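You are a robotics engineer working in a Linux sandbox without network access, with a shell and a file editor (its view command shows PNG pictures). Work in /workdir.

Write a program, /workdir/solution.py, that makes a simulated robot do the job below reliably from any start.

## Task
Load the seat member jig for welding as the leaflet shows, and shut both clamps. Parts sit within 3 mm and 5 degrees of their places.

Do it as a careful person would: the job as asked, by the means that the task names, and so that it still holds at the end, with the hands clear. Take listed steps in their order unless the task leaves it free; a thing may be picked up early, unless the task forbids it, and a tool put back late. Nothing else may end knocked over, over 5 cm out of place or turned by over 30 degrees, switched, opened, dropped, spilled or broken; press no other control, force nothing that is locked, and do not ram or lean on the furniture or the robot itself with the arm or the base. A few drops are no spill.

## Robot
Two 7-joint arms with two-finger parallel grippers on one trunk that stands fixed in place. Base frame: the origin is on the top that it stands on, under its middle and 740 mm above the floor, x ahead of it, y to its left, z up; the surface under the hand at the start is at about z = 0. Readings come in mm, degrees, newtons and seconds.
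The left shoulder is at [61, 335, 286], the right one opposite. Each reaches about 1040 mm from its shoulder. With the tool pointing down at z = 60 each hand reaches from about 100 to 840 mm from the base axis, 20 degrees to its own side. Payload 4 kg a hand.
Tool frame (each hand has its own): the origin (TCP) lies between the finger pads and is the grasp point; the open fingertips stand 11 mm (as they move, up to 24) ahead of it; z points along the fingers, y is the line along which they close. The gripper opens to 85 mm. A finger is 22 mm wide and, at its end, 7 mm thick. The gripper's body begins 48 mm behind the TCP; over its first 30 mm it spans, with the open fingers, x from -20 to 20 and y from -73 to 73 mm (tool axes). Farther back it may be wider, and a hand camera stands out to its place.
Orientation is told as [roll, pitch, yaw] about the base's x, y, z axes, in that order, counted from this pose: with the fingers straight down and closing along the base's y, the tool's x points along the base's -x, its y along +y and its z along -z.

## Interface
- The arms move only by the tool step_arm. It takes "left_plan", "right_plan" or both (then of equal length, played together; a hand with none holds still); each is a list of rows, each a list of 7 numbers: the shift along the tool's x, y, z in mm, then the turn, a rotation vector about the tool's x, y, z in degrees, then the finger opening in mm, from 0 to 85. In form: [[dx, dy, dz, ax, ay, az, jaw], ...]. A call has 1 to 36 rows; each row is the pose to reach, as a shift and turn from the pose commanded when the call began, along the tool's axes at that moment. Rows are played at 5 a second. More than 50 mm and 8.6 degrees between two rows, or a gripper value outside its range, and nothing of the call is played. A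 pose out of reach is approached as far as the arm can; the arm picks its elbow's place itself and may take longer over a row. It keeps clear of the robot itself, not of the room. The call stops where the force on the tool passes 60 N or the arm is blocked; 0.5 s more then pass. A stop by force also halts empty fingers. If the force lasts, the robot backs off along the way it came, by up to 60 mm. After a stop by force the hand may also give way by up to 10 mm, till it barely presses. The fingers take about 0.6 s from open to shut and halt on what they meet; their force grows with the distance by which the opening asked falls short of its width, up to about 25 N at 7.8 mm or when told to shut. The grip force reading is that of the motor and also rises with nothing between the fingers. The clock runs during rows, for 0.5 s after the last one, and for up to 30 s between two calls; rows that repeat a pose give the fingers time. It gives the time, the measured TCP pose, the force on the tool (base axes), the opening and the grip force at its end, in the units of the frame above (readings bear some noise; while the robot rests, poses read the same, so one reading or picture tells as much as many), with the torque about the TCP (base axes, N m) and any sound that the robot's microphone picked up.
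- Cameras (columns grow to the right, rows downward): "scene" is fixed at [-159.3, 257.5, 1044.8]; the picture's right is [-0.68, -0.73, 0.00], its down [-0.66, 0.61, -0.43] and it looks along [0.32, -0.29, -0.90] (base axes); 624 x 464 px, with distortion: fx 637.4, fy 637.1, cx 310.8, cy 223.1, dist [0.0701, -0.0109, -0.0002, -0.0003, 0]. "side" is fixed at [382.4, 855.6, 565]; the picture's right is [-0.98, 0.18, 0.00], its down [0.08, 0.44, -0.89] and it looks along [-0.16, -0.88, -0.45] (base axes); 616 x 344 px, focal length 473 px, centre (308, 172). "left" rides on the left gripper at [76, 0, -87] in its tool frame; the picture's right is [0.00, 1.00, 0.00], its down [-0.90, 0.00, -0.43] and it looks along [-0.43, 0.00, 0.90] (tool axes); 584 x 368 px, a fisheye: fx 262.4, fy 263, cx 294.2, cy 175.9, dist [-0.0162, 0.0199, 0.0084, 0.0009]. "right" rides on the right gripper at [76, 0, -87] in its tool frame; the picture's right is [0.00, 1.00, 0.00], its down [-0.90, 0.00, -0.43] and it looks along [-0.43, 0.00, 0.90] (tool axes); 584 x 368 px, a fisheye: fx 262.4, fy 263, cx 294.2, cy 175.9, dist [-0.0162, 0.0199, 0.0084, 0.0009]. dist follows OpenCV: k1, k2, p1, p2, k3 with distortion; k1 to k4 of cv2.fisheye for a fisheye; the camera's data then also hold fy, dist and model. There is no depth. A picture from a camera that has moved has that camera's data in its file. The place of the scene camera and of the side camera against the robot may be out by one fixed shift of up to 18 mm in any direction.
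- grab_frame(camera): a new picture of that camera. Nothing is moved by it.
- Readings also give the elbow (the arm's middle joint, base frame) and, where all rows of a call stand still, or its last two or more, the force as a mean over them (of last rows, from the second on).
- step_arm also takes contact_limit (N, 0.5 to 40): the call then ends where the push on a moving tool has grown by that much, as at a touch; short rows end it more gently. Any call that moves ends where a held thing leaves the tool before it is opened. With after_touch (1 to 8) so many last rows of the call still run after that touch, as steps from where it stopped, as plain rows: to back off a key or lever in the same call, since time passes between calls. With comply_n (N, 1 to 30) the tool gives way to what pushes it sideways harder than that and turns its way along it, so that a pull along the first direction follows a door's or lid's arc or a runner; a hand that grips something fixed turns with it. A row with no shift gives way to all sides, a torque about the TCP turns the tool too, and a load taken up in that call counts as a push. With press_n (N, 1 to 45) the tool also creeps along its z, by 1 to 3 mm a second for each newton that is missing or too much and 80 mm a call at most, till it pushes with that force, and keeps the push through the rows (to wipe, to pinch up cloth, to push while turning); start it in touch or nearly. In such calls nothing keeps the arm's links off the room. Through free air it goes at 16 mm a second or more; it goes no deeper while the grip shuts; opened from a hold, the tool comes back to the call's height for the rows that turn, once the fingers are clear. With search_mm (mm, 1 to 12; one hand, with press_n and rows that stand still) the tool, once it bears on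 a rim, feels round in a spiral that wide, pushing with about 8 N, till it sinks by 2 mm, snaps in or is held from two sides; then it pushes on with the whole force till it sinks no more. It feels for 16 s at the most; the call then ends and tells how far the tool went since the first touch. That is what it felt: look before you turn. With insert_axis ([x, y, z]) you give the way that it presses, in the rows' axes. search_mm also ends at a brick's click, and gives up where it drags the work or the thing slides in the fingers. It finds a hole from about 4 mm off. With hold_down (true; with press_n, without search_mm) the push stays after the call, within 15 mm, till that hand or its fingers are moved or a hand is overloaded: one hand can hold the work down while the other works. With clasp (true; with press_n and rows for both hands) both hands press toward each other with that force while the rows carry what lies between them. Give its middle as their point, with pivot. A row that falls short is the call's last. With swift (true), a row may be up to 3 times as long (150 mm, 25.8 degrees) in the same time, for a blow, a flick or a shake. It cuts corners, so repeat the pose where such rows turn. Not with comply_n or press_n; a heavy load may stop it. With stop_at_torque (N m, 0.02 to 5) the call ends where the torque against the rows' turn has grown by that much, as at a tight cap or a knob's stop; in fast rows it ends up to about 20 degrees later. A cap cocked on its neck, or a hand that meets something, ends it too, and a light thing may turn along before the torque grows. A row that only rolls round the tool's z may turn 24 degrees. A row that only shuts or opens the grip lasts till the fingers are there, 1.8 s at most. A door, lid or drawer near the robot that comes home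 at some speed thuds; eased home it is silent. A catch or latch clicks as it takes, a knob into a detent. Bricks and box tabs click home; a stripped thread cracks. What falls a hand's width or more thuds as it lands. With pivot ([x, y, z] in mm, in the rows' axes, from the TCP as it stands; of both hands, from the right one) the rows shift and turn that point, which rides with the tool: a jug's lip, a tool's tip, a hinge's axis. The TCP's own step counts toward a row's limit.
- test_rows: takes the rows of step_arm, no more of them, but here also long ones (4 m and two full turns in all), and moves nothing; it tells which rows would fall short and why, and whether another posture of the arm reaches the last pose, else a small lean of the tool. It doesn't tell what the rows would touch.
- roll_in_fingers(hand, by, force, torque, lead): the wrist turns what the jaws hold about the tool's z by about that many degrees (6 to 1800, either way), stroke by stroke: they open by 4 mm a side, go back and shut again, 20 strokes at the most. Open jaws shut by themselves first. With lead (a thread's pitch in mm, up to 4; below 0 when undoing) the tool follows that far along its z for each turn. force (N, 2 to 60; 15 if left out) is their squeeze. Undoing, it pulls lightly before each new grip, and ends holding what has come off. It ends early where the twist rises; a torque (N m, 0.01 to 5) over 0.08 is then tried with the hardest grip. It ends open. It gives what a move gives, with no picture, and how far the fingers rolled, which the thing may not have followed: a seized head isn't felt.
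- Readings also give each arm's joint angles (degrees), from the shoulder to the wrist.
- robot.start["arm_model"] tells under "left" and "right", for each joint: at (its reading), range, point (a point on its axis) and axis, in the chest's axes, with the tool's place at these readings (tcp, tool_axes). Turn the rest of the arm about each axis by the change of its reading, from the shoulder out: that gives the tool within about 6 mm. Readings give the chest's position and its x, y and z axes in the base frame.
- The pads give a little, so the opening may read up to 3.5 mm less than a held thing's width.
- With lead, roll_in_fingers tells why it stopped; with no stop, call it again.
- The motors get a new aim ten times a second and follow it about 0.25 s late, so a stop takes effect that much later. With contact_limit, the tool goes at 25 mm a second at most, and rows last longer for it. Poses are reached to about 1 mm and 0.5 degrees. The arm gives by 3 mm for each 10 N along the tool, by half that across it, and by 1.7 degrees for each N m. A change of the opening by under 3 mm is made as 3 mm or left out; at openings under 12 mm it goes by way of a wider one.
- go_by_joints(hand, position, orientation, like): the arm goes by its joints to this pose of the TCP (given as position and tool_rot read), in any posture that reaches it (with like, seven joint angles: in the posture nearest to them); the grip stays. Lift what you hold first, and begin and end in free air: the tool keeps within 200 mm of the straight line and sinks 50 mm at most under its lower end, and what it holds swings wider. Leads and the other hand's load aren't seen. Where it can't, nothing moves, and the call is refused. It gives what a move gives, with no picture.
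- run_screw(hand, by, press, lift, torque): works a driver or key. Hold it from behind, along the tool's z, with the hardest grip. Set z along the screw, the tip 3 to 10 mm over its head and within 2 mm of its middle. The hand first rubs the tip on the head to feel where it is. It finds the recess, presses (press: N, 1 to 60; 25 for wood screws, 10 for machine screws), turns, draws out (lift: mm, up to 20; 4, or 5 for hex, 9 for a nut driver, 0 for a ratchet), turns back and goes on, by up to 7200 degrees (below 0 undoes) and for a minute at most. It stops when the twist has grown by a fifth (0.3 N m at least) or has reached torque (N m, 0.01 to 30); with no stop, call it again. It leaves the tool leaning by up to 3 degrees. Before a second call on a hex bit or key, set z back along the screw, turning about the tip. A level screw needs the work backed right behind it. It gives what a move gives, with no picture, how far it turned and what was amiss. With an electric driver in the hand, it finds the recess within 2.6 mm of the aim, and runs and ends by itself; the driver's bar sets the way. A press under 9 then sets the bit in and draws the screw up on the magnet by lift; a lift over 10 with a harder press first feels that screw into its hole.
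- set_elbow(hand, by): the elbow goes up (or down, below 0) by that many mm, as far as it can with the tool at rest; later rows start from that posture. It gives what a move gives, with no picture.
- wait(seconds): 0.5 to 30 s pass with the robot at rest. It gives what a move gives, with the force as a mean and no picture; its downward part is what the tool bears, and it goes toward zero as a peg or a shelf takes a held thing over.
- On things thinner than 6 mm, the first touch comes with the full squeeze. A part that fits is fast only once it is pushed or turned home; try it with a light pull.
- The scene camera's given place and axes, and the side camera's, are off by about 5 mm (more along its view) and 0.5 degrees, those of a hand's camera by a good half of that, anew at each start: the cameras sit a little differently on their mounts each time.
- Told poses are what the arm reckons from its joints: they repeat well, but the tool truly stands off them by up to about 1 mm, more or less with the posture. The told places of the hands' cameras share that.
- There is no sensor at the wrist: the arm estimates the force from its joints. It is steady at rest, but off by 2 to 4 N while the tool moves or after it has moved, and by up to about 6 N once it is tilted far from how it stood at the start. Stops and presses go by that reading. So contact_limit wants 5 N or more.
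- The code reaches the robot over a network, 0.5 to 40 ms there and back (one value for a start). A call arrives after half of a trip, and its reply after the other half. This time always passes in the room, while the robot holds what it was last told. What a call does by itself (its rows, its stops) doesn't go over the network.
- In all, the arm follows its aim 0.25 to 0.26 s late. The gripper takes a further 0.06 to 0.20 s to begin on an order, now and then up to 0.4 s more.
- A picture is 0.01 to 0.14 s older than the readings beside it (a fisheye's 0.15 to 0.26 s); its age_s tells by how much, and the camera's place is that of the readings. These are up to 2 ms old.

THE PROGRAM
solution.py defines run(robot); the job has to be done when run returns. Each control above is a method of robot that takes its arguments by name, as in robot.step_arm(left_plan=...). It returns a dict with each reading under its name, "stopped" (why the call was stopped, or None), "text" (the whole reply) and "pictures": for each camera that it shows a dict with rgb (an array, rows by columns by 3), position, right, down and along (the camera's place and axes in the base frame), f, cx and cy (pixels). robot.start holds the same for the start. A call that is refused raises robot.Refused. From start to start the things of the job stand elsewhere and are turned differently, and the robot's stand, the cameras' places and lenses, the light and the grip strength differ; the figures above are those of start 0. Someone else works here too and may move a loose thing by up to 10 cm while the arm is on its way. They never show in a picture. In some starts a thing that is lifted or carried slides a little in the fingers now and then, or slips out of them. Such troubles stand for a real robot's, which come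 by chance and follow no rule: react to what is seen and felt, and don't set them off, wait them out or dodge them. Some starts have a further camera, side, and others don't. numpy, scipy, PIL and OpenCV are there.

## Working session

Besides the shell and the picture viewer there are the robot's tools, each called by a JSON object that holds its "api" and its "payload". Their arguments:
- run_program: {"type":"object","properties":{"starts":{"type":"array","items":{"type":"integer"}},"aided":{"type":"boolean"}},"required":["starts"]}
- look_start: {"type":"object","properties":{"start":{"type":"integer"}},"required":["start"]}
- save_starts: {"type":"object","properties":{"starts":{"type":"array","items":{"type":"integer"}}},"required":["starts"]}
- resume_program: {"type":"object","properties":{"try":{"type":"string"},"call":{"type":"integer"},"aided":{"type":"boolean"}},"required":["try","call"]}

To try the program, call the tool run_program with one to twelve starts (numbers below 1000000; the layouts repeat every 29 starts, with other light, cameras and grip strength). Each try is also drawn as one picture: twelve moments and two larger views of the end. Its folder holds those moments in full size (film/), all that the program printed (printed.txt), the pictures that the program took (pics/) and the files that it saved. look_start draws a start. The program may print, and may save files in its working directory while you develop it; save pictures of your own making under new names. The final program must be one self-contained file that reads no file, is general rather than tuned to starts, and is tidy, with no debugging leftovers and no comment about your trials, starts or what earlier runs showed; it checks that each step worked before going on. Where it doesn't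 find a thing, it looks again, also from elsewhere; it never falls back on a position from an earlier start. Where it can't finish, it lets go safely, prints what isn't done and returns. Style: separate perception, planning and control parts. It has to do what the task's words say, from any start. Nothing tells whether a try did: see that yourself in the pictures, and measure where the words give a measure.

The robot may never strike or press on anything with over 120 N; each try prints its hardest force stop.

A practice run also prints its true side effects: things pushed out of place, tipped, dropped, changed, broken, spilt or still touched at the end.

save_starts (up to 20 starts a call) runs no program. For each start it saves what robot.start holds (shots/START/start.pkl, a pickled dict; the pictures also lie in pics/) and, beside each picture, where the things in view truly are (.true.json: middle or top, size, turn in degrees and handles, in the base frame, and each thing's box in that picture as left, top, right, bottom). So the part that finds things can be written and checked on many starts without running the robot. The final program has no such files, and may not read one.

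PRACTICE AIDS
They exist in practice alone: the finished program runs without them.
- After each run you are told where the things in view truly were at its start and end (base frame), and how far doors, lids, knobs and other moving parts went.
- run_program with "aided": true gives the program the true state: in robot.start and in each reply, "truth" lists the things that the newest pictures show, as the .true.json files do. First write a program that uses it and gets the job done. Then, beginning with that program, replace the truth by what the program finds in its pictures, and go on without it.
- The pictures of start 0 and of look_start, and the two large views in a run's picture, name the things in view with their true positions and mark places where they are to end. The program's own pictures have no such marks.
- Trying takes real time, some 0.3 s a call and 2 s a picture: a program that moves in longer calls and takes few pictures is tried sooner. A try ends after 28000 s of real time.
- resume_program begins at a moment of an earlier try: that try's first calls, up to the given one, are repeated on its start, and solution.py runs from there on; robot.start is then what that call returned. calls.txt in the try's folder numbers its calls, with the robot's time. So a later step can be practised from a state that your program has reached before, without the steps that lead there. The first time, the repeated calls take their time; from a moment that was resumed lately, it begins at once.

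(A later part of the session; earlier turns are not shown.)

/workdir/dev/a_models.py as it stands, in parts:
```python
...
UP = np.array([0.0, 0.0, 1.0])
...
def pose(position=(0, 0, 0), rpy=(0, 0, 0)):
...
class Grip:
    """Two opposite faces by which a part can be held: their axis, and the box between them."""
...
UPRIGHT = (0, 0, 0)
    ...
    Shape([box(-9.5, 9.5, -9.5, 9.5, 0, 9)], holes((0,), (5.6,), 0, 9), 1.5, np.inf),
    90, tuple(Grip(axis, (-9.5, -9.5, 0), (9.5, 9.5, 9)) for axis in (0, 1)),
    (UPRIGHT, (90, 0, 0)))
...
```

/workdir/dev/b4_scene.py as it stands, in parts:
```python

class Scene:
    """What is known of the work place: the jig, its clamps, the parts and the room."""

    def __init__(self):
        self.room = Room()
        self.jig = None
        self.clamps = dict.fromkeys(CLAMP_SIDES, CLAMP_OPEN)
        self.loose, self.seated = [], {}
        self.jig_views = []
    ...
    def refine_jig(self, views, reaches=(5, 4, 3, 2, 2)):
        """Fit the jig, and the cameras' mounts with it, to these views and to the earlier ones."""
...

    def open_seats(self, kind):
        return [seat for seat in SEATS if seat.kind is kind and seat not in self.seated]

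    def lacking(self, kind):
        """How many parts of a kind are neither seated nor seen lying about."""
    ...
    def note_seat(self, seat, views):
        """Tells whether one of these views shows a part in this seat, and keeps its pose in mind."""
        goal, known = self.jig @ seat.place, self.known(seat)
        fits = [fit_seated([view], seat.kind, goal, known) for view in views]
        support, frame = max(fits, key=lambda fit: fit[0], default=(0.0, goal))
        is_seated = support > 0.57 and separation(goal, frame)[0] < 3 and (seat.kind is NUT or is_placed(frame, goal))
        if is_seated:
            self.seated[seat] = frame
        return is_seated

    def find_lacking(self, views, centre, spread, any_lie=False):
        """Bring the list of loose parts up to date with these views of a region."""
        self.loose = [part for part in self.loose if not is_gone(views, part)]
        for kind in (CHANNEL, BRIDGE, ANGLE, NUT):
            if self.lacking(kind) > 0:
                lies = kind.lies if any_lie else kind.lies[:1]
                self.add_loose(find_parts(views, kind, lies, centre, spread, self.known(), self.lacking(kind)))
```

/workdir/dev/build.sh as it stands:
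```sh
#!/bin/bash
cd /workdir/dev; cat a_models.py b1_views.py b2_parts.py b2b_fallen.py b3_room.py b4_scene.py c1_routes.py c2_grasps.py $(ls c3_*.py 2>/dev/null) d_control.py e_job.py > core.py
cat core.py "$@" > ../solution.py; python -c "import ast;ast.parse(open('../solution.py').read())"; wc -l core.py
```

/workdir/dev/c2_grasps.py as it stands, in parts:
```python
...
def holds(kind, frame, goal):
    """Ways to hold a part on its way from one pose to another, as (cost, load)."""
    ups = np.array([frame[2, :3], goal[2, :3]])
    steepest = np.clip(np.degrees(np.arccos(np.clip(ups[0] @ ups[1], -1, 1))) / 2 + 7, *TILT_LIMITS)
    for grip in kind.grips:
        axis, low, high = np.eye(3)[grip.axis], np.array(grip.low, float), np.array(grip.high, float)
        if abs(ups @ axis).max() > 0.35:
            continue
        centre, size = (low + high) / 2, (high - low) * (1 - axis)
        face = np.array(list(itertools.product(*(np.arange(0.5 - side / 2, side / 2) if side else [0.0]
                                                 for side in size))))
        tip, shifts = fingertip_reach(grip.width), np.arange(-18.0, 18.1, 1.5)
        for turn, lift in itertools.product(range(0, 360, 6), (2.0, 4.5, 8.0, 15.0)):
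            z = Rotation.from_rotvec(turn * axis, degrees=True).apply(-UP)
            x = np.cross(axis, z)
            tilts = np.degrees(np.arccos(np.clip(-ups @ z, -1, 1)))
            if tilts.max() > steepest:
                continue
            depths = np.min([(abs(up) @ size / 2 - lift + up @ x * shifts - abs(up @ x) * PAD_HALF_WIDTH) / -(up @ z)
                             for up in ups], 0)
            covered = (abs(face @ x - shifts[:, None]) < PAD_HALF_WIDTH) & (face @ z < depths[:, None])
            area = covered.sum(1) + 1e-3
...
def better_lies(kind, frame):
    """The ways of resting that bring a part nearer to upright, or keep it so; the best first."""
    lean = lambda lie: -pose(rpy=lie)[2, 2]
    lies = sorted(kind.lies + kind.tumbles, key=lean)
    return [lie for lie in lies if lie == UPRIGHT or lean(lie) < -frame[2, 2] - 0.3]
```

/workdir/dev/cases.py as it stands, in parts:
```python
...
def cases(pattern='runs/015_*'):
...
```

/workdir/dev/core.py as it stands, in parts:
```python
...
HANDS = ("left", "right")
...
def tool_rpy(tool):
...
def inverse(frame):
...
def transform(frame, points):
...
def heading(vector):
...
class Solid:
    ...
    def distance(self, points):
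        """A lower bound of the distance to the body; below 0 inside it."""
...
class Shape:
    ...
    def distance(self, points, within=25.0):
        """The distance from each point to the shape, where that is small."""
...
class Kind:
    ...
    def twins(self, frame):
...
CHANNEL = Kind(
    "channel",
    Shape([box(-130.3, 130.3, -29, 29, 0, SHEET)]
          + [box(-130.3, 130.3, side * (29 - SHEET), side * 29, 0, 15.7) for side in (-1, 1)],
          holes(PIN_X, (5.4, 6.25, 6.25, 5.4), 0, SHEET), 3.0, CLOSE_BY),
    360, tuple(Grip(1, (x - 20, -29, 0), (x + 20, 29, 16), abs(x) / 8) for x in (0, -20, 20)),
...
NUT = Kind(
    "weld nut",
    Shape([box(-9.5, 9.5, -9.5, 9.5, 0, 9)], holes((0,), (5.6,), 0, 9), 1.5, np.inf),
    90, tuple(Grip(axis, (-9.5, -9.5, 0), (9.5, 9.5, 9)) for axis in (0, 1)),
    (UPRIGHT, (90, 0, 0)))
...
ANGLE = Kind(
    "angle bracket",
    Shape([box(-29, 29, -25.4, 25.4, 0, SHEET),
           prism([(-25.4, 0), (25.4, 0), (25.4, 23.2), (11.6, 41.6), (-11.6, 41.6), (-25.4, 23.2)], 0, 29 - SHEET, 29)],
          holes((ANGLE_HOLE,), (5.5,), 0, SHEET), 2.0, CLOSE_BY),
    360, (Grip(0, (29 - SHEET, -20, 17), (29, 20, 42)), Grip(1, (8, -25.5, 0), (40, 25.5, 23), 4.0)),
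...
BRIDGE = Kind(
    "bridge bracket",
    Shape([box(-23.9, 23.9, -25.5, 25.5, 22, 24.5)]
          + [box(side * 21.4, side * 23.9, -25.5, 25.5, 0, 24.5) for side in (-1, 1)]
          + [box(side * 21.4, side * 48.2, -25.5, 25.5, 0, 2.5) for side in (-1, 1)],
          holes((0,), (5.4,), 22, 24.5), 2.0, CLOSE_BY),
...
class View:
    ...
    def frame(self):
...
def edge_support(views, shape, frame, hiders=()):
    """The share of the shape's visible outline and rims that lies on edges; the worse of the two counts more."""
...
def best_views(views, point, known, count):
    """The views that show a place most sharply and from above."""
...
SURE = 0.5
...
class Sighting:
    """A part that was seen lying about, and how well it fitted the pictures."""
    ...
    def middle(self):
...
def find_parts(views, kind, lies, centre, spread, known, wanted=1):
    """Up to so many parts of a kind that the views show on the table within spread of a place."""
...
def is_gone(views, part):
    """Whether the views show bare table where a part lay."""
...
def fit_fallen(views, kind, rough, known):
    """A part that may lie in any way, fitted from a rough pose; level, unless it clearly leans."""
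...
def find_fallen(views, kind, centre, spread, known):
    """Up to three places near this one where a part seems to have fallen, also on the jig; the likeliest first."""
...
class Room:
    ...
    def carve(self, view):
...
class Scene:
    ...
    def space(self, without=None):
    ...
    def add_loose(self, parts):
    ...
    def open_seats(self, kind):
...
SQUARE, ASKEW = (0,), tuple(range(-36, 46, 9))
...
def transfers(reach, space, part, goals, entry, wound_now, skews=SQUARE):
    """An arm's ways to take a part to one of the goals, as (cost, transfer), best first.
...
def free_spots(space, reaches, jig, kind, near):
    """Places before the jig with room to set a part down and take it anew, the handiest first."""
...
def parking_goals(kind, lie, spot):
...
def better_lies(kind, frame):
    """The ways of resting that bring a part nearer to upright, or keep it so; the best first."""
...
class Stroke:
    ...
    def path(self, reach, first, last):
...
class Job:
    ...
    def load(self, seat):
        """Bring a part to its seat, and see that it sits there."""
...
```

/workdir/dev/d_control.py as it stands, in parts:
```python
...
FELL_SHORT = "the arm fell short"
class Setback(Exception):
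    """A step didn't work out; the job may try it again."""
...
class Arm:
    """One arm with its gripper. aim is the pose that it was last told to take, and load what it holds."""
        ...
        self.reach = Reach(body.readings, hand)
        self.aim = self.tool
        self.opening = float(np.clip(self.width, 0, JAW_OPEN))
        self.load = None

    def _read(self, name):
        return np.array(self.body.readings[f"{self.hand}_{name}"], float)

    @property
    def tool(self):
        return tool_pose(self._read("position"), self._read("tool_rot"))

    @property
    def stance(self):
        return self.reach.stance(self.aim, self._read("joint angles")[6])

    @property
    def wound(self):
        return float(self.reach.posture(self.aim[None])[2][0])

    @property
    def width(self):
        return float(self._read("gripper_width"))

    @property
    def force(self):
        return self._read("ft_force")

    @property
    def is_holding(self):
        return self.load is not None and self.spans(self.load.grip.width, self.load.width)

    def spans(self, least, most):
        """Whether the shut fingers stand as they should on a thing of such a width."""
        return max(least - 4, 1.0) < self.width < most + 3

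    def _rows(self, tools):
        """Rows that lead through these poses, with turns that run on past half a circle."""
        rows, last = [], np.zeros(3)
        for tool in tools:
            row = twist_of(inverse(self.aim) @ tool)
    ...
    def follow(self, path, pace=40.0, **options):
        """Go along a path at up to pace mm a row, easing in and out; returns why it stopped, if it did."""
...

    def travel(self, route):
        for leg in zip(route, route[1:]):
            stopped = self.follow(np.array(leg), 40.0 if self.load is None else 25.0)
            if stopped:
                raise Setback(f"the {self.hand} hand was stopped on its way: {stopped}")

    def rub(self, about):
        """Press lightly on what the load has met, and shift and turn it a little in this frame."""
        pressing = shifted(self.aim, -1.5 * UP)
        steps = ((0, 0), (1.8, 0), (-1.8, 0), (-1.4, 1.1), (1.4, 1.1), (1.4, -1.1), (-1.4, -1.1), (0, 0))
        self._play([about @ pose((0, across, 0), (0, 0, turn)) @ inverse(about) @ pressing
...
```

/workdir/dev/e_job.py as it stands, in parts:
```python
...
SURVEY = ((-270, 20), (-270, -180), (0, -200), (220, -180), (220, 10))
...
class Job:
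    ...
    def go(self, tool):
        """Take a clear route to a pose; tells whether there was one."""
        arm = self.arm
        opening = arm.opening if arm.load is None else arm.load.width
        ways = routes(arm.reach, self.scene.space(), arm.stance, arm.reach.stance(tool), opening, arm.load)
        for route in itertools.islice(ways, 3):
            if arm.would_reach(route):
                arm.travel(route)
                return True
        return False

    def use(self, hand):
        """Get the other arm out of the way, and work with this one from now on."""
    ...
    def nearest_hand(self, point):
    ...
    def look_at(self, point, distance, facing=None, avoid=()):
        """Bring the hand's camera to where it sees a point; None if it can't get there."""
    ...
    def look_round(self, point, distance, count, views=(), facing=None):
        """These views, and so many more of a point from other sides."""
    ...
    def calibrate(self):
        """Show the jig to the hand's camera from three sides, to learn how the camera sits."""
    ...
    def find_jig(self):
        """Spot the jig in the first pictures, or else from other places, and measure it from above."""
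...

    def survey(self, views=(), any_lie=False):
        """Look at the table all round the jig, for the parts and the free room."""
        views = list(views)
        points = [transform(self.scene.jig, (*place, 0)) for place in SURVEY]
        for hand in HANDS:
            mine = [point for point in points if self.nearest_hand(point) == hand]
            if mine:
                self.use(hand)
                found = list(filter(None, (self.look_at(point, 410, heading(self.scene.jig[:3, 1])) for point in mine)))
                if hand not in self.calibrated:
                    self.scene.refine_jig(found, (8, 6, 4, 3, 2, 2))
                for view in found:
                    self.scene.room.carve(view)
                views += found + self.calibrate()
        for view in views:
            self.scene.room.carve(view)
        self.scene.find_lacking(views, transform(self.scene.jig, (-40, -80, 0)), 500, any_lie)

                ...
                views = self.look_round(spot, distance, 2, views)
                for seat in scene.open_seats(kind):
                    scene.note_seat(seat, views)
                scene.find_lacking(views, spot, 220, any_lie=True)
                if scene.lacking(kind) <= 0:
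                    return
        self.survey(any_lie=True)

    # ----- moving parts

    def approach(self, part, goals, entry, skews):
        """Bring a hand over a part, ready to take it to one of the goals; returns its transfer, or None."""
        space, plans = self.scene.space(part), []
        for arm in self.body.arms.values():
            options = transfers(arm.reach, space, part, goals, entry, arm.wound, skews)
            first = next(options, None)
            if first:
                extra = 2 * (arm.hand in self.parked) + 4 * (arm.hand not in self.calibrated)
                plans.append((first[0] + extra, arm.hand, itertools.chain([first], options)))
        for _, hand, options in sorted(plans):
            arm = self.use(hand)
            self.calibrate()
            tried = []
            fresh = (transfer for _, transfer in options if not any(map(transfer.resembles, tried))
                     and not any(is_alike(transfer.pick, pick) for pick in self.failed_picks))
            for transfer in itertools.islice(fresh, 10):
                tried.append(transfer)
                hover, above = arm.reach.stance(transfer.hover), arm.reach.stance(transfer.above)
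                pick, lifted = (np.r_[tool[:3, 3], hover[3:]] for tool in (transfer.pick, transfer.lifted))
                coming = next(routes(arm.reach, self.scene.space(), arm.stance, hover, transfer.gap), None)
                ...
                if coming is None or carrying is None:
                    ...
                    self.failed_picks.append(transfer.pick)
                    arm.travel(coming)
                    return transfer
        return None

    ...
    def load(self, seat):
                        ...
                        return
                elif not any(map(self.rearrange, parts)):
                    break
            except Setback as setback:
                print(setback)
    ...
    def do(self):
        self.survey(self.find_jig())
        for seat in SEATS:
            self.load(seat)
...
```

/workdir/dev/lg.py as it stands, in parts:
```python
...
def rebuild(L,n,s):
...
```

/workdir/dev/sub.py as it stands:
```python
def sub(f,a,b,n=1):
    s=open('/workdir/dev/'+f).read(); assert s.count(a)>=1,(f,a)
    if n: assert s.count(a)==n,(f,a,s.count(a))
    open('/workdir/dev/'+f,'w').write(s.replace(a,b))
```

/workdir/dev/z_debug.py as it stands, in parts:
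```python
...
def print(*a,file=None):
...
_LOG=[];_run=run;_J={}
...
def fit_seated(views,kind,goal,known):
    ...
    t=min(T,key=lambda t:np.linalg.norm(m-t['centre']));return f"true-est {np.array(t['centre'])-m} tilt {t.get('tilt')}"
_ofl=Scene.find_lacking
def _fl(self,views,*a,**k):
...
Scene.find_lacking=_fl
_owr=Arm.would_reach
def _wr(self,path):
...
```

```bash
cd /workdir; cat > dev/t37.py <<'EOF'
from cases import *
P={**pickle.load(open('data/fallen_0.pkl','rb')),**pickle.load(open('data/fallen_1.pkl','rb'))}
only=sys.argv[2:]
for n,(name,kind,c,V,sc0) in enumerate(cases()):
    if n%2!=int(sys.argv[1]) or (only and name not in only): continue
    s,k=map(int,name.split(':'));L=pickle.load(open(f'runs/015_start{s}/log.pkl','rb'))
    sc,R=rebuild(L,k,s);part=Sighting(kind,P[name],1);sc.add_loose([part])
    if abs(transform(inverse(sc.jig),part.middle)[1])>100 and part.frame[2,2]>.99: continue
    sp=sc.space(part);seat=sc.open_seats(kind)[0];t=time.process_time()
    def best(goals,entry,sk):
        o=[(x[0],h,x[1]) for h,r in R.items() for x in itertools.islice(transfers(r,sp,part,goals,entry,0,sk),1)]
        return min(o,key=lambda x:x[0],default=None)
    b=best(kind.twins(sc.jig@seat.place),seat.entry,SQUARE);how='seat'
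    if b is None:
        spots=free_spots(sp,list(R.values()),sc.jig,kind,part.middle)[:3]
        for lie,spot in itertools.product(better_lies(kind,part.frame),spots):
            b=best(parking_goals(kind,lie,spot),0,ASKEW);how=lie
            if b: break
    print(name,kind.name,transform(inverse(sc.jig),part.middle).round(),'tilt',c['true']['tilt'],'->',*((how,round(b[0],1),b[1],'axis',b[2].load.grip.axis,'skew',b[2].skew,tool_rpy(b[2].pick).round(),tool_rpy(b[2].place).round()) if b else ('NONE',)),f'{time.process_time()-t:.0f}s',flush=True)
EOF
(python dev/t37.py 0 > /tmp/o1 2>&1 & sleep 2; python dev/t37.py 1 > /tmp/o2 2>&1; wait; cat /tmp/o1 /tmp/o2)
```

```text
30:23 weld nut [-47.  11.  48.] tilt 90 -> NONE 1s
34:37 angle bracket [-106.  -60.   37.] tilt 0 -> seat 0.9 left axis 0 skew 0 [ -0.   0. 137.] [ -0.   0. 135.] 2s
38:23 weld nut [-371. -163.    9.] tilt 90 -> (0, 0, 0) 23.3 left axis 0 skew 45 [  0. -36.  93.] [   0.   54. -120.] 1s
38:37 angle bracket [ -37. -135.    2.] tilt 145 -> (0, -50, 0) 13.9 right axis 1 skew 36 [   0.   49. -160.] [  0. -46.  30.] 1s
39:27 weld nut [-278.  -74.    5.] tilt 0 -> seat 3.8 right axis 1 skew 0 [   0.   -0. -120.] [ -0.  -0. -90.] 1s
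41:27 weld nut [-29. -46.  21.] tilt 0 -> seat 7.7 right axis 0 skew 0 [-0. -0. 12.] [-0.  0. -0.] 4s
41:41 angle bracket [-254.  -95.   22.] tilt 0 -> seat 2.1 right axis 0 skew 0 [  -0.   -0. -154.] [-0.  0. -0.] 2s
44:23 weld nut [-44. -59.  21.] tilt 0 -> seat 5.9 left axis 0 skew 0 [ 0. -0. 97.] [  0.   0. 135.] 3s
44:37 angle bracket [-125. -194.   29.] tilt 90 -> (0, 0, 0) 17.7 right axis 1 skew 0 [ -0.  48. -79.] [  0. -42.   0.] 4s
47:18 channel [ -9. -41.  45.] tilt 32 -> NONE 1s
48:33 weld nut [30. -7. 47.] tilt 55 -> NONE 1s
52:23 weld nut [-45.  12.  48.] tilt 90 -> (0, 0, 0) 24.0 left axis 0 skew 27 [  0. -36. 155.] [ 0. 54. 60.] 1s
52:39 bridge bracket [ 100. -143.   12.] tilt 180 -> (0, -60, 0) 19.7 left axis 1 skew 0 [  -0.   60. -126.] [  0. -60.  60.] 3s
30:30 weld nut [15. -9. 44.] tilt 0 -> (0, 0, 0) 18.3 left axis 0 skew 36 [  0.  -0. 160.] [  0.   0. 150.] 22s
34:30 weld nut [20. 10. 44.] tilt 180 -> (0, 0, 0) 18.8 left axis 0 skew -36 [  0.  30. -52.] [  0.  30. -60.] 15s
34:44 bridge bracket [ 107. -120.   26.] tilt 90 -> seat 7.8 left axis 0 skew 0 [  1.  36. -48.] [ -0. -54. 135.] 1s
38:30 weld nut [ 14. -42.  20.] tilt 0 -> seat 8.7 left axis 0 skew 0 [ -0.   0. 141.] [ -0.   0. 135.] 1s
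38:44 bridge bracket [ 135. -169.   13.] tilt 180 -> (0, 60, 0) 20.1 right axis 1 skew 0 [   0.   60. -105.] [  0. -60.  30.] 2s
39:34 weld nut [  29. -162.   10.] tilt 90 -> (0, 0, 0) 18.4 left axis 1 skew 0 [  0. -36.  80.] [ 0. 54. 60.] 1s
39:48 bridge bracket [ 45. -30.  44.] tilt 20 -> seat 2.6 left axis 0 skew 0 [ 20.  -1. -73.] [-0.  0. -0.] 1s
41:34 weld nut [-29. -46.  21.] tilt 0 -> seat 6.0 right axis 0 skew 0 [-0. -0. 12.] [-0.  0. -0.] 2s
41:48 bridge bracket [ 87. -93.  20.] tilt 161 -> NONE 20s
44:44 bridge bracket [  95. -156.   13.] tilt 180 -> (0, 60, 0) 30.5 left axis 1 skew 18 [ 0. 60. 79.] [ -0. -60.  90.] 1s
48:26 weld nut [-8. 16. 50.] tilt 57 -> (0, 0, 0) 24.4 right axis 0 skew 27 [  -5.   54. -174.] [   0.   -6. -120.] 3s
48:40 angle bracket [-129.    1.   70.] tilt 35 -> NONE 1s
```

```bash
cd /workdir; python - <<'EOF'
import sys;sys.path.insert(0,'/workdir/dev')
from sub import sub
sub('c2_grasps.py','if abs(ups @ axis).max() > 0.35:','if np.any(abs(ups @ axis) > (0.75, 0.35)):')
sub('c2_grasps.py','.apply(-UP)','.apply(np.roll(axis, 1))')
sub('a_models.py','90, tuple(Grip(axis, (-9.5, -9.5, 0), (9.5, 9.5, 9)) for axis in (0, 1)),','90, tuple(Grip(axis, (-9.5, -9.5, 0), (9.5, 9.5, 9)) for axis in range(3)),')
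sub('c2_grasps.py','''    """The ways of resting that bring a part nearer to upright, or keep it so; the best first."""
    lean = lambda lie: -pose(rpy=lie)[2, 2]
    lies = sorted(kind.lies + kind.tumbles, key=lean)
    return [lie for lie in lies if lie == UPRIGHT or lean(lie) < -frame[2, 2] - 0.3]''','''    """The ways of resting that leave a part no further from upright than it is; the best first."""
    lean = lambda lie: -pose(rpy=lie)[2, 2]
    return [lie for lie in sorted(kind.lies + kind.tumbles, key=lean) if lean(lie) < 0.5 - frame[2, 2]]''')
EOF
(python dev/t37.py 0 30:23 47:18 48:33 > /tmp/o1 2>&1 & sleep 2; python dev/t37.py 1 41:48 48:40 48:26 > /tmp/o2 2>&1; wait; cat /tmp/o1 /tmp/o2)
```

```text
30:23 weld nut [-47.  11.  48.] tilt 90 -> (90, 0, 0) 11.1 left axis 2 skew 0 [  -0.   -6. -138.] [  -0.   -6. -150.] 23s
47:18 channel [ -9. -41.  45.] tilt 32 -> seat 3.1 left axis 1 skew 0 [ -29.  -11. -158.] [   0.   -0. -135.] 1s
48:33 weld nut [30. -7. 47.] tilt 55 -> (90, 0, 0) 9.0 left axis 2 skew 0 [ 0.  0. 63.] [-0.  0. 30.] 33s
41:48 bridge bracket [ 87. -93.  20.] tilt 161 -> (180, 0, 0) 8.4 left axis 1 skew 0 [-18.   1.  92.] [  0.   0. 120.] 30s
48:26 weld nut [-8. 16. 50.] tilt 57 -> (0, 0, 0) 24.4 right axis 0 skew 27 [  -5.   54. -174.] [   0.   -6. -120.] 4s
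48:40 angle bracket [-129.    1.   70.] tilt 35 -> seat 11.2 right axis 1 skew 0 [  28.  -16. -113.] [ -0.   6. -90.] 6s
```

```bash
cd /workdir; python - <<'EOF'
import sys;sys.path.insert(0,'/workdir/dev')
from sub import sub
s=open('dev/e_job.py').read()
i=s.index('    def survey(');j=s.index('    # ----- moving parts')
s=s[:i]+'''    def survey(self, views=()):
        """These views and more of the table all round the jig; they also show where the room is free."""
        views = list(views)
        points = [transform(self.scene.jig, (*place, 0)) for place in SURVEY]
        for hand in HANDS:
            mine = [point for point in points if self.nearest_hand(point) == hand]
            if mine:
                self.use(hand)
                found = list(filter(None, (self.look_at(point, 410, heading(self.scene.jig[:3, 1])) for point in mine)))
                if hand not in self.calibrated:
                    self.scene.refine_jig(found, (8, 6, 4, 3, 2, 2))
                for view in found:
                    self.scene.room.carve(view)
                views += found + self.calibrate()
        for view in views:
            self.scene.room.carve(view)
        return views

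    def sightings(self, kind):
        """Look round the last trouble, at the whole table and along the jig; gives each time the views and finds."""
        scene, spots = self.scene, [transform(self.scene.jig, (x, -20, 0)) for x in (-50, 50, -150, 150)]
        if self.trouble_spot is not None:
            spot = self.trouble_spot * (1, 1, 0)
            views = self.look_round(spot, 300, 2)
            yield views, scene.on_table(views, kind, spot, 220)
            views = self.look_round(spot + 25 * UP, 210, 3, views)
            yield views, find_fallen(views, kind, spot, 70, scene.known())
        views = self.survey()
        yield views, scene.on_table(views, kind, scene.table_middle, TABLE_SPREAD)
        for spot in spots:
            views = self.look_round(spot + 25 * UP, 220, 4)
            yield views, find_fallen(views, kind, spot, 70, scene.known())

    def search(self, kind):
        """Find the lacking parts of a kind; a find counts once closer looks bear it out."""
        scene = self.scene
        for views, finds in self.sightings(kind):
            for seat in scene.open_seats(kind):
                scene.note_seat(seat, views)
            for find in finds:
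                if scene.lacking(kind) > 0:
                    earlier = best_views(views, find.middle, scene.known(), 2)
                    closer = self.look_round(find.middle, 180 + kind.shape.radius / 2, 3, earlier)[len(earlier):]
                    scene.confirm_find(find, earlier, closer)
            if scene.lacking(kind) <= 0:
                return

'''+s[j:]
open('dev/e_job.py','w').write(s)
sub('e_job.py','''        self.survey(self.find_jig())
''','''        self.scene.find_laid_out(self.survey(self.find_jig()))
''')
s=open('dev/b4_scene.py').read()
i=s.index('    def find_lacking')
s=s[:i]+'''    @property
    def table_middle(self):
        return transform(self.jig, (-40, -80, 0))

    def find_laid_out(self, views):
        """Find the parts that lie upright round the jig."""
        for kind in (CHANNEL, BRIDGE, ANGLE, NUT):
            self.add_loose(find_parts(views, kind, [UPRIGHT], self.table_middle, TABLE_SPREAD, self.known(),
                                      self.lacking(kind)))

    def on_table(self, views, kind, centre, spread):
        """Forget the parts that are gone, and tell where others of this kind seem to lie on the table."""
        self.loose = [part for part in self.loose if not is_gone(views, part)]
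        return find_parts(views, kind, kind.lies, centre, spread, self.known(), self.lacking(kind) + 1)

    def confirm_find(self, find, earlier, closer):
        """Keep a part in mind if views that had no share in finding it bear it out."""
        if closer:
            kind, known = find.kind, self.known()
            fits = find_fallen(earlier + closer, kind, find.middle, 12, known)
            fits.append(fit_fallen(earlier + closer, kind, find.frame, known))
            best = max(fits, key=lambda fit: fit.score)
            if best.score > 0.45 and edge_support(closer, kind.shape, best.frame, known) > SURE:
                self.add_loose([best])
'''
s=s.replace('''class Scene:''','''TABLE_SPREAD = 500.0


class Scene:''')
open('dev/b4_scene.py','w').write(s)
sub('b4_scene.py','''        fits = [fit_seated([view], seat.kind, goal, known) for view in views]
''','''        near = [view for view in views if np.linalg.norm(view.eye - goal[:3, 3]) < 350]
        fits = [fit_seated([view], seat.kind, goal, known) for view in near]
''')
sub('d_control.py','''    def travel(self, route):
        for leg in zip(route, route[1:]):
            stopped = self.follow(np.array(leg), 40.0 if self.load is None else 25.0)
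            if stopped:
                raise Setback(f"the {self.hand} hand was stopped on its way: {stopped}")
''','''    def travel(self, route):
        """Follow a route through free air; tells whether the arm reached its end."""
        for leg in zip(route, route[1:]):
            stopped = self.follow(np.array(leg), 40.0 if self.load is None else 25.0)
            if stopped == FELL_SHORT:
                return False
            if stopped:
                raise Setback(f"the {self.hand} hand was stopped on its way: {stopped}")
        return True
''')
sub('e_job.py','''        """Take a clear route to a pose; tells whether there was one."""''','''        """Take a clear route to a pose; tells whether the hand got there."""''')
sub('e_job.py','''                arm.travel(route)
                return True
''','''                return arm.travel(route)
''')
sub('e_job.py','''                    arm.travel(coming)
                    return transfer
''','''                    if arm.travel(coming):
                        return transfer
''')
sub('e_job.py','''                elif not any(map(self.rearrange, parts)):
                    break
''','''                elif not any(map(self.rearrange, parts + scene.neighbours(parts))):
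                    break
''')
sub('b4_scene.py','''    def open_seats(self, kind):''','''    def neighbours(self, parts):
        """The other loose parts that lie close enough to these to be in a hand's way."""
        gap = lambda first, second: first.kind.shape.distance(transform(inverse(first.frame), second.middle[None]), 200.0)
        return [other for other in self.loose if other not in parts and any(gap(other, part) < 80 for part in parts)]

    def open_seats(self, kind):''')
s=open('dev/z_debug.py').read()
i=s.index('_ofl=Scene.find_lacking');j=s.index('_owr=Arm.would_reach')
s=s[:i]+'''def _desc(sc,p): return (p.kind.name[:5],round(np.degrees(np.arccos(np.clip(p.frame[2,2],-1,1)))),transform(inverse(sc.jig),p.middle).round().tolist(),round(float(p.score),2))
def _tru(sc,views,kind): return {(tuple(transform(inverse(sc.jig),t['centre']).round().tolist()),t.get('tilt')) for v in views for t in _LOG[v.n]['truth'] or [] if kind.name in t['name']}
_ofl=Scene.find_laid_out
def _fl(self,views):
    _ofl(self,views);print(f'  #{views[-1].n} loose:',[_desc(self,p) for p in self.loose])
    for kind in (CHANNEL,NUT,ANGLE,BRIDGE):
        if self.lacking(kind)>0: print('LACKING',kind.name,_tru(self,views,kind))
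Scene.find_laid_out=_fl
_osi=Job.sightings
def _si(self,kind):
    for views,finds in _osi(self,kind):
        print(f'  #{[v.n for v in views]} finds',[_desc(self.scene,p) for p in finds],'true',_tru(self.scene,views,kind));yield views,finds
Job.sightings=_si
_ocf=Scene.confirm_find
def _cf(self,find,earlier,closer):
    n=len(self.loose);_ocf(self,find,earlier,closer);print(f'  #{[v.n for v in closer]} confirm_find',_desc(self,self.loose[-1]) if len(self.loose)>n else 'REJECTED')
Scene.confirm_find=_cf
_oap=Job.approach
def _ap(self,part,goals,entry,skews):
    t=time.process_time();r=_oap(self,part,goals,entry,skews)
    print('  approach',part.kind.name,'entry',round(entry),'goal tilt',round(np.degrees(np.arccos(np.clip(goals[0][2,2],-1,1)))),*((self.arm.hand,'axis',r.load.grip.axis,'skew',r.skew,'gap',r.gap,tool_rpy(r.pick).round(),tool_rpy(r.place).round()) if r else ('NONE',)),f'{time.process_time()-t:.0f}s');return r
Job.approach=_ap
'''+s[j:]
open('dev/z_debug.py','w').write(s)
EOF
dev/build.sh z_debug.py
```

```text
2179 core.py
```

{"api": "run_program", "payload": {"starts": [0,20,21,28,10,33], "aided": true}}

```text
start 0: the program ran to its end; ended at 533 s after 329 calls; force stops 0; side effects: none; picture: runs/017_start0/film.png
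truly, at the start (base frame, mm): pressed channel middle [169.0, 20.0, 8.0], turned -89.0 degrees; dark angle bracket middle [269.0, 265.0, 21.0], turned -87.0 degrees; gold bridge bracket middle [76.0, -158.0, 13.0], turned -73.0 degrees; large weld nut middle [293.0, 199.0, 5.0], turned 75.0 degrees; large weld nut middle [133.0, 249.0, 5.0], turned 32.0 degrees; leaflet middle [464.0, 590.0, 133.0], turned -90.0 degrees; leaflet middle [495.0, 5.0, 133.0], turned -91.0 degrees; red hold-down clamp middle [285.0, 160.0, 74.0], turned to 95.0 degrees (shut 0.0, open 95.0); yellow hold-down clamp middle [285.0, -259.0, 75.0], turned to 95.0 degrees (shut 0.0, open 95.0); red scrap tray middle [205.0, 440.0, 14.0], turned -90.0 degrees
truly, at the end (base frame, mm): 
truly, parts that move: red hold-down clamp turns from 0 (shut) to 95 (open) degrees: 95 at the start, 95 to 95 on the way, 95 at the end; yellow hold-down clamp turns from 0 (shut) to 95 (open) degrees: 95 at the start, 95 to 95 on the way, 95 at the end
the fingers didn't get hold of the channel
the right hand was stopped on its way: stopped in row 14 (right hand): the held thing left the tool
the second weld nut couldn't be loaded
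Not done: loading the second weld nut, loading the angle bracket, loading the bridge bracket, shutting the red clamp, shutting the
cpu 182

start 20: the program ran to its end; ended at 376 s after 246 calls; force stops 0; side effects: none; picture: runs/017_start20/film.png
truly, at the start (base frame, mm): pressed channel middle [543.0, 273.0, 8.0], turned 14.0 degrees; dark angle bracket middle [417.0, 111.0, 21.0], turned -49.0 degrees; gold bridge bracket middle [645.0, 508.0, 13.0], turned -88.0 degrees; large weld nut middle [184.0, 212.0, 5.0], turned -66.0 degrees; large weld nut middle [280.0, 96.0, 5.0], turned -44.0 degrees; yellow hold-down clamp middle [583.0, 561.0, 75.0], turned to 95.0 degrees (shut 0.0, open 95.0); leaflet middle [369.0, 642.0, 133.0], turned 43.0 degrees; red hold-down clamp middle [287.0, 265.0, 74.0], turned to 95.0 degrees (shut 0.0, open 95.0); red scrap tray middle [145.0, 11.0, 14.0], turned 45.0 degrees; copper crown middle [194.0, -110.0, 11.0], turned 45.0 degrees
truly, at the end (base frame, mm): pressed channel middle [435.0, 413.0, 44.0], turned 45.0 degrees; dark angle bracket middle [366.0, 344.0, 60.0], turned 44.0 degrees; gold bridge bracket middle [486.0, 464.0, 51.0], turned -135.0 degrees; large weld nut middle [437.0, 415.0, 43.0], turned -45.0 degrees; large weld nut middle [410.0, 388.0, 43.0], turned -45.0 degrees; yellow hold-down clamp middle [548.0, 526.0, 102.0], turned to 0.2 degrees (shut 0.0, open 95.0); leaflet middle [369.0, 642.0, 133.0], turned 43.0 degrees; red hold-down clamp middle [321.0, 300.0, 103.0], turned to 0.0 degrees (shut 0.0, open 95.0)
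truly, parts that move: yellow hold-down clamp turns from 0 (shut) to 95 (open) degrees: 95 at the start, 0.2 to 95 on the way, 0.2 at the end; red hold-down clamp turns from 0 (shut) to 95 (open) degrees: 95 at the start, -0 to 95 on the way, 0 at the end
The jig is loaded and both clamps are shut.
cpu 38

start 21: the program ran to its end; ended at 668 s after 383 calls; force stops 0; side effects: none; picture: runs/017_start21/film.png
truly, at the start (base frame, mm): pressed channel middle [79.0, -223.0, 8.0], turned 179.0 degrees; dark angle bracket middle [72.0, 96.0, 21.0], turned 91.0 degrees; gold bridge bracket middle [143.0, -52.0, 13.0], turned 58.0 degrees; large weld nut middle [253.0, 139.0, 5.0], turned 43.0 degrees; large weld nut middle [180.0, 225.0, 5.0], turned -160.0 degrees; leaflet middle [479.0, -200.0, 133.0], turned -95.0 degrees; yellow hold-down clamp middle [285.0, -309.0, 75.0], turned to 95.0 degrees (shut 0.0, open 95.0); red hold-down clamp middle [285.0, 110.0, 74.0], turned to 95.0 degrees (shut 0.0, open 95.0); leaflet middle [464.0, 540.0, 133.0], turned -90.0 degrees; red scrap tray middle [205.0, 390.0, 14.0], turned -90.0 degrees
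truly, at the end (base frame, mm): pressed channel middle [285.0, -101.0, 44.0], turned -90.0 degrees; dark angle bracket middle [286.0, -2.0, 60.0], turned -90.0 degrees; gold bridge bracket middle [285.0, -173.0, 51.0], turned -90.0 degrees; large weld nut middle [284.0, -102.0, 43.0], turned -90.0 degrees; large weld nut middle [285.0, -64.0, 43.0], turned -180.0 degrees; yellow hold-down clamp middle [285.0, -260.0, 102.0], turned to 0.1 degrees (shut 0.0, open 95.0); leaflet middle [479.0, -200.0, 133.0], turned -95.0 degrees; red hold-down clamp middle [285.0, 61.0, 103.0], turned to 0.0 degrees (shut 0.0, open 95.0); leaflet middle [464.0, 540.0, 133.0], turned -90.0 degrees; copper crown middle [85.0, 440.0, 11.0], turned -90.0 degrees
truly, parts that move: yellow hold-down clamp turns from 0 (shut) to 95 (open) degrees: 95 at the start, 0.1 to 95 on the way, 0.1 at the end; red hold-down clamp turns from 0 (shut) to 95 (open) degrees: 95 at the start, -0 to 95 on the way, 0 at the end
lifting the weld nut was stopped
lifting the angle bracket was stopped
lifting the bridge bracket was stopped
The jig is loaded and both clamps are shut.
cpu 103

start 28: the program ran to its end; ended at 708 s after 438 calls; force stops 0; side effects: none; picture: runs/017_start28/film.png
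truly, at the start (base frame, mm): pressed channel middle [158.0, 128.0, 8.0], turned -84.0 degrees; dark angle bracket middle [210.0, 360.0, 21.0], turned -154.0 degrees; gold bridge bracket middle [36.0, -151.0, 13.0], turned -92.0 degrees; large weld nut middle [305.0, 246.0, 5.0], turned 59.0 degrees; large weld nut middle [249.0, 243.0, 5.0], turned -171.0 degrees; leaflet middle [482.0, -44.0, 133.0], turned -93.0 degrees; red hold-down clamp middle [285.0, 210.0, 74.0], turned to 95.0 degrees (shut 0.0, open 95.0); leaflet middle [464.0, 640.0, 133.0], turned -90.0 degrees; yellow hold-down clamp middle [285.0, -209.0, 75.0], turned to 95.0 degrees (shut 0.0, open 95.0); red scrap tray middle [205.0, 490.0, 14.0], turned -90.0 degrees
truly, at the end (base frame, mm): pressed channel middle [285.0, 0.0, 44.0], turned -90.0 degrees; dark angle bracket middle [285.0, 98.0, 60.0], turned -90.0 degrees; gold bridge bracket middle [285.0, -72.0, 51.0], turned -90.0 degrees; large weld nut middle [285.0, -2.0, 43.0], turned 180.0 degrees; large weld nut middle [285.0, 36.0, 43.0], turned 0.0 degrees; yellow hold-down clamp middle [285.0, -160.0, 102.0], turned to 0.2 degrees (shut 0.0, open 95.0); leaflet middle [482.0, -44.0, 133.0], turned -93.0 degrees; red hold-down clamp middle [285.0, 161.0, 103.0], turned to 0.3 degrees (shut 0.0, open 95.0)
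truly, parts that move: red hold-down clamp turns from 0 (shut) to 95 (open) degrees: 95 at the start, 0.3 to 95 on the way, 0.3 at the end; yellow hold-down clamp turns from 0 (shut) to 95 (open) degrees: 95 at the start, 0.2 to 95 on the way, 0.2 at the end
the right hand was stopped on its way: stopped in row 9 (right hand): the held thing left the tool
the right hand was stopped on its way: stopped in row 12 (right hand): the held thing left the tool
lifting the weld nut was stopped
the bridge bracket has left the fingers
the right hand was stopped on its way: stopped in row 4 (right hand): the held thing left the tool
The jig is loaded and both clamps are shut.
cpu 120

start 10: the program ran to its end; ended at 554 s after 350 calls; force stops 0; side effects: none; picture: runs/017_start10/film.png
truly, at the start (base frame, mm): pressed channel middle [121.0, 21.0, 8.0], turned -97.0 degrees; dark angle bracket middle [188.0, 368.0, 21.0], turned -83.0 degrees; gold bridge bracket middle [133.0, -239.0, 13.0], turned -87.0 degrees; large weld nut middle [377.0, 299.0, 5.0], turned 161.0 degrees; large weld nut middle [216.0, 301.0, 5.0], turned -130.0 degrees; leaflet middle [490.0, -48.0, 133.0], turned -89.0 degrees; yellow hold-down clamp middle [285.0, -209.0, 75.0], turned to 95.0 degrees (shut 0.0, open 95.0); red hold-down clamp middle [285.0, 210.0, 74.0], turned to 95.0 degrees (shut 0.0, open 95.0); leaflet middle [464.0, 640.0, 133.0], turned -90.0 degrees; red scrap tray middle [205.0, 490.0, 14.0], turned -90.0 degrees
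truly, at the end (base frame, mm): pressed channel middle [285.0, 0.0, 44.0], turned -90.0 degrees; dark angle bracket middle [285.0, 99.0, 60.0], turned -90.0 degrees; gold bridge bracket middle [285.0, -72.0, 51.0], turned -90.0 degrees; large weld nut middle [285.0, -2.0, 43.0], turned 90.0 degrees; large weld nut middle [285.0, 36.0, 43.0], turned -90.0 degrees; yellow hold-down clamp middle [285.0, -160.0, 102.0], turned to 0.2 degrees (shut 0.0, open 95.0); leaflet middle [490.0, -48.0, 133.0], turned -89.0 degrees; red hold-down clamp middle [285.0, 161.0, 103.0], turned to 0.2 degrees (shut 0.0, open 95.0)
truly, parts that move: yellow hold-down clamp turns from 0 (shut) to 95 (open) degrees: 95 at the start, 0.2 to 95 on the way, 0.2 at the end; red hold-down clamp turns from 0 (shut) to 95 (open) degrees: 95 at the start, 0.2 to 95 on the way, 0.2 at the end
the fingers didn't get hold of the weld nut
the left hand was stopped on its way: stopped in row 11 (left hand): the arm was blocked (arm near the robot's body)
there is no way for the bridge bracket
The jig is loaded and both clamps are shut.
cpu 77

start 33: the program ran to its end; ended at 619 s after 341 calls; force stops 0; side effects: none; picture: runs/017_start33/film.png
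truly, at the start (base frame, mm): pressed channel middle [86.0, -150.0, 8.0], turned 11.0 degrees; dark angle bracket middle [102.0, 56.0, 21.0], turned -62.0 degrees; gold bridge bracket middle [262.0, -394.0, 13.0], turned 121.0 degrees; large weld nut middle [140.0, 134.0, 5.0], turned 93.0 degrees; large weld nut middle [161.0, 202.0, 5.0], turned 134.0 degrees; yellow hold-down clamp middle [285.0, -309.0, 75.0], turned to 95.0 degrees (shut 0.0, open 95.0); leaflet middle [479.0, -141.0, 133.0], turned -92.0 degrees; red hold-down clamp middle [285.0, 110.0, 74.0], turned to 95.0 degrees (shut 0.0, open 95.0)
truly, at the end (base frame, mm): pressed channel middle [285.0, -100.0, 44.0], turned -90.0 degrees; dark angle bracket middle [285.0, -2.0, 60.0], turned -90.0 degrees; gold bridge bracket middle [285.0, -172.0, 51.0], turned -90.0 degrees; large weld nut middle [285.0, -64.0, 43.0], turned 90.0 degrees; large weld nut middle [285.0, -102.0, 43.0], turned 90.0 degrees; yellow hold-down clamp middle [285.0, -260.0, 102.0], turned to 0.3 degrees (shut 0.0, open 95.0); leaflet middle [479.0, -141.0, 133.0], turned -92.0 degrees; red hold-down clamp middle [285.0, 61.0, 103.0], turned to 0.0 degrees (shut 0.0, open 95.0); white pin middle [91.0, 616.0, 35.0], turned -90.0 degrees; blue pin middle [91.0, 664.0, 35.0], turned -90.0 degrees; burnt pin middle [91.0, 568.0, 35.0], turned -90.0 degrees; thin green pin middle [91.0, 712.0, 35.0], turned -90.0 degrees; leaflet middle [464.0, 540.0, 133.0], turned -90.0 degrees; copper crown middle [85.0, 440.0, 11.0], turned -90.0 degrees; red scrap tray middle [205.0, 390.0, 14.0], turned -90.0 degrees
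truly, parts that move: yellow hold-down clamp turns from 0 (shut) to 95 (open) degrees: 95 at the start, 0.3 to 95 on the way, 0.3 at the end; red hold-down clamp turns from 0 (shut) to 95 (open) degrees: 95 at the start, 0 to 95 on the way, 0 at the end
the angle bracket is no longer where it was
lifting the bridge bracket was stopped
lifting the bridge bracket was stopped
The jig is loaded and both clamps are shut.
cpu 122
```

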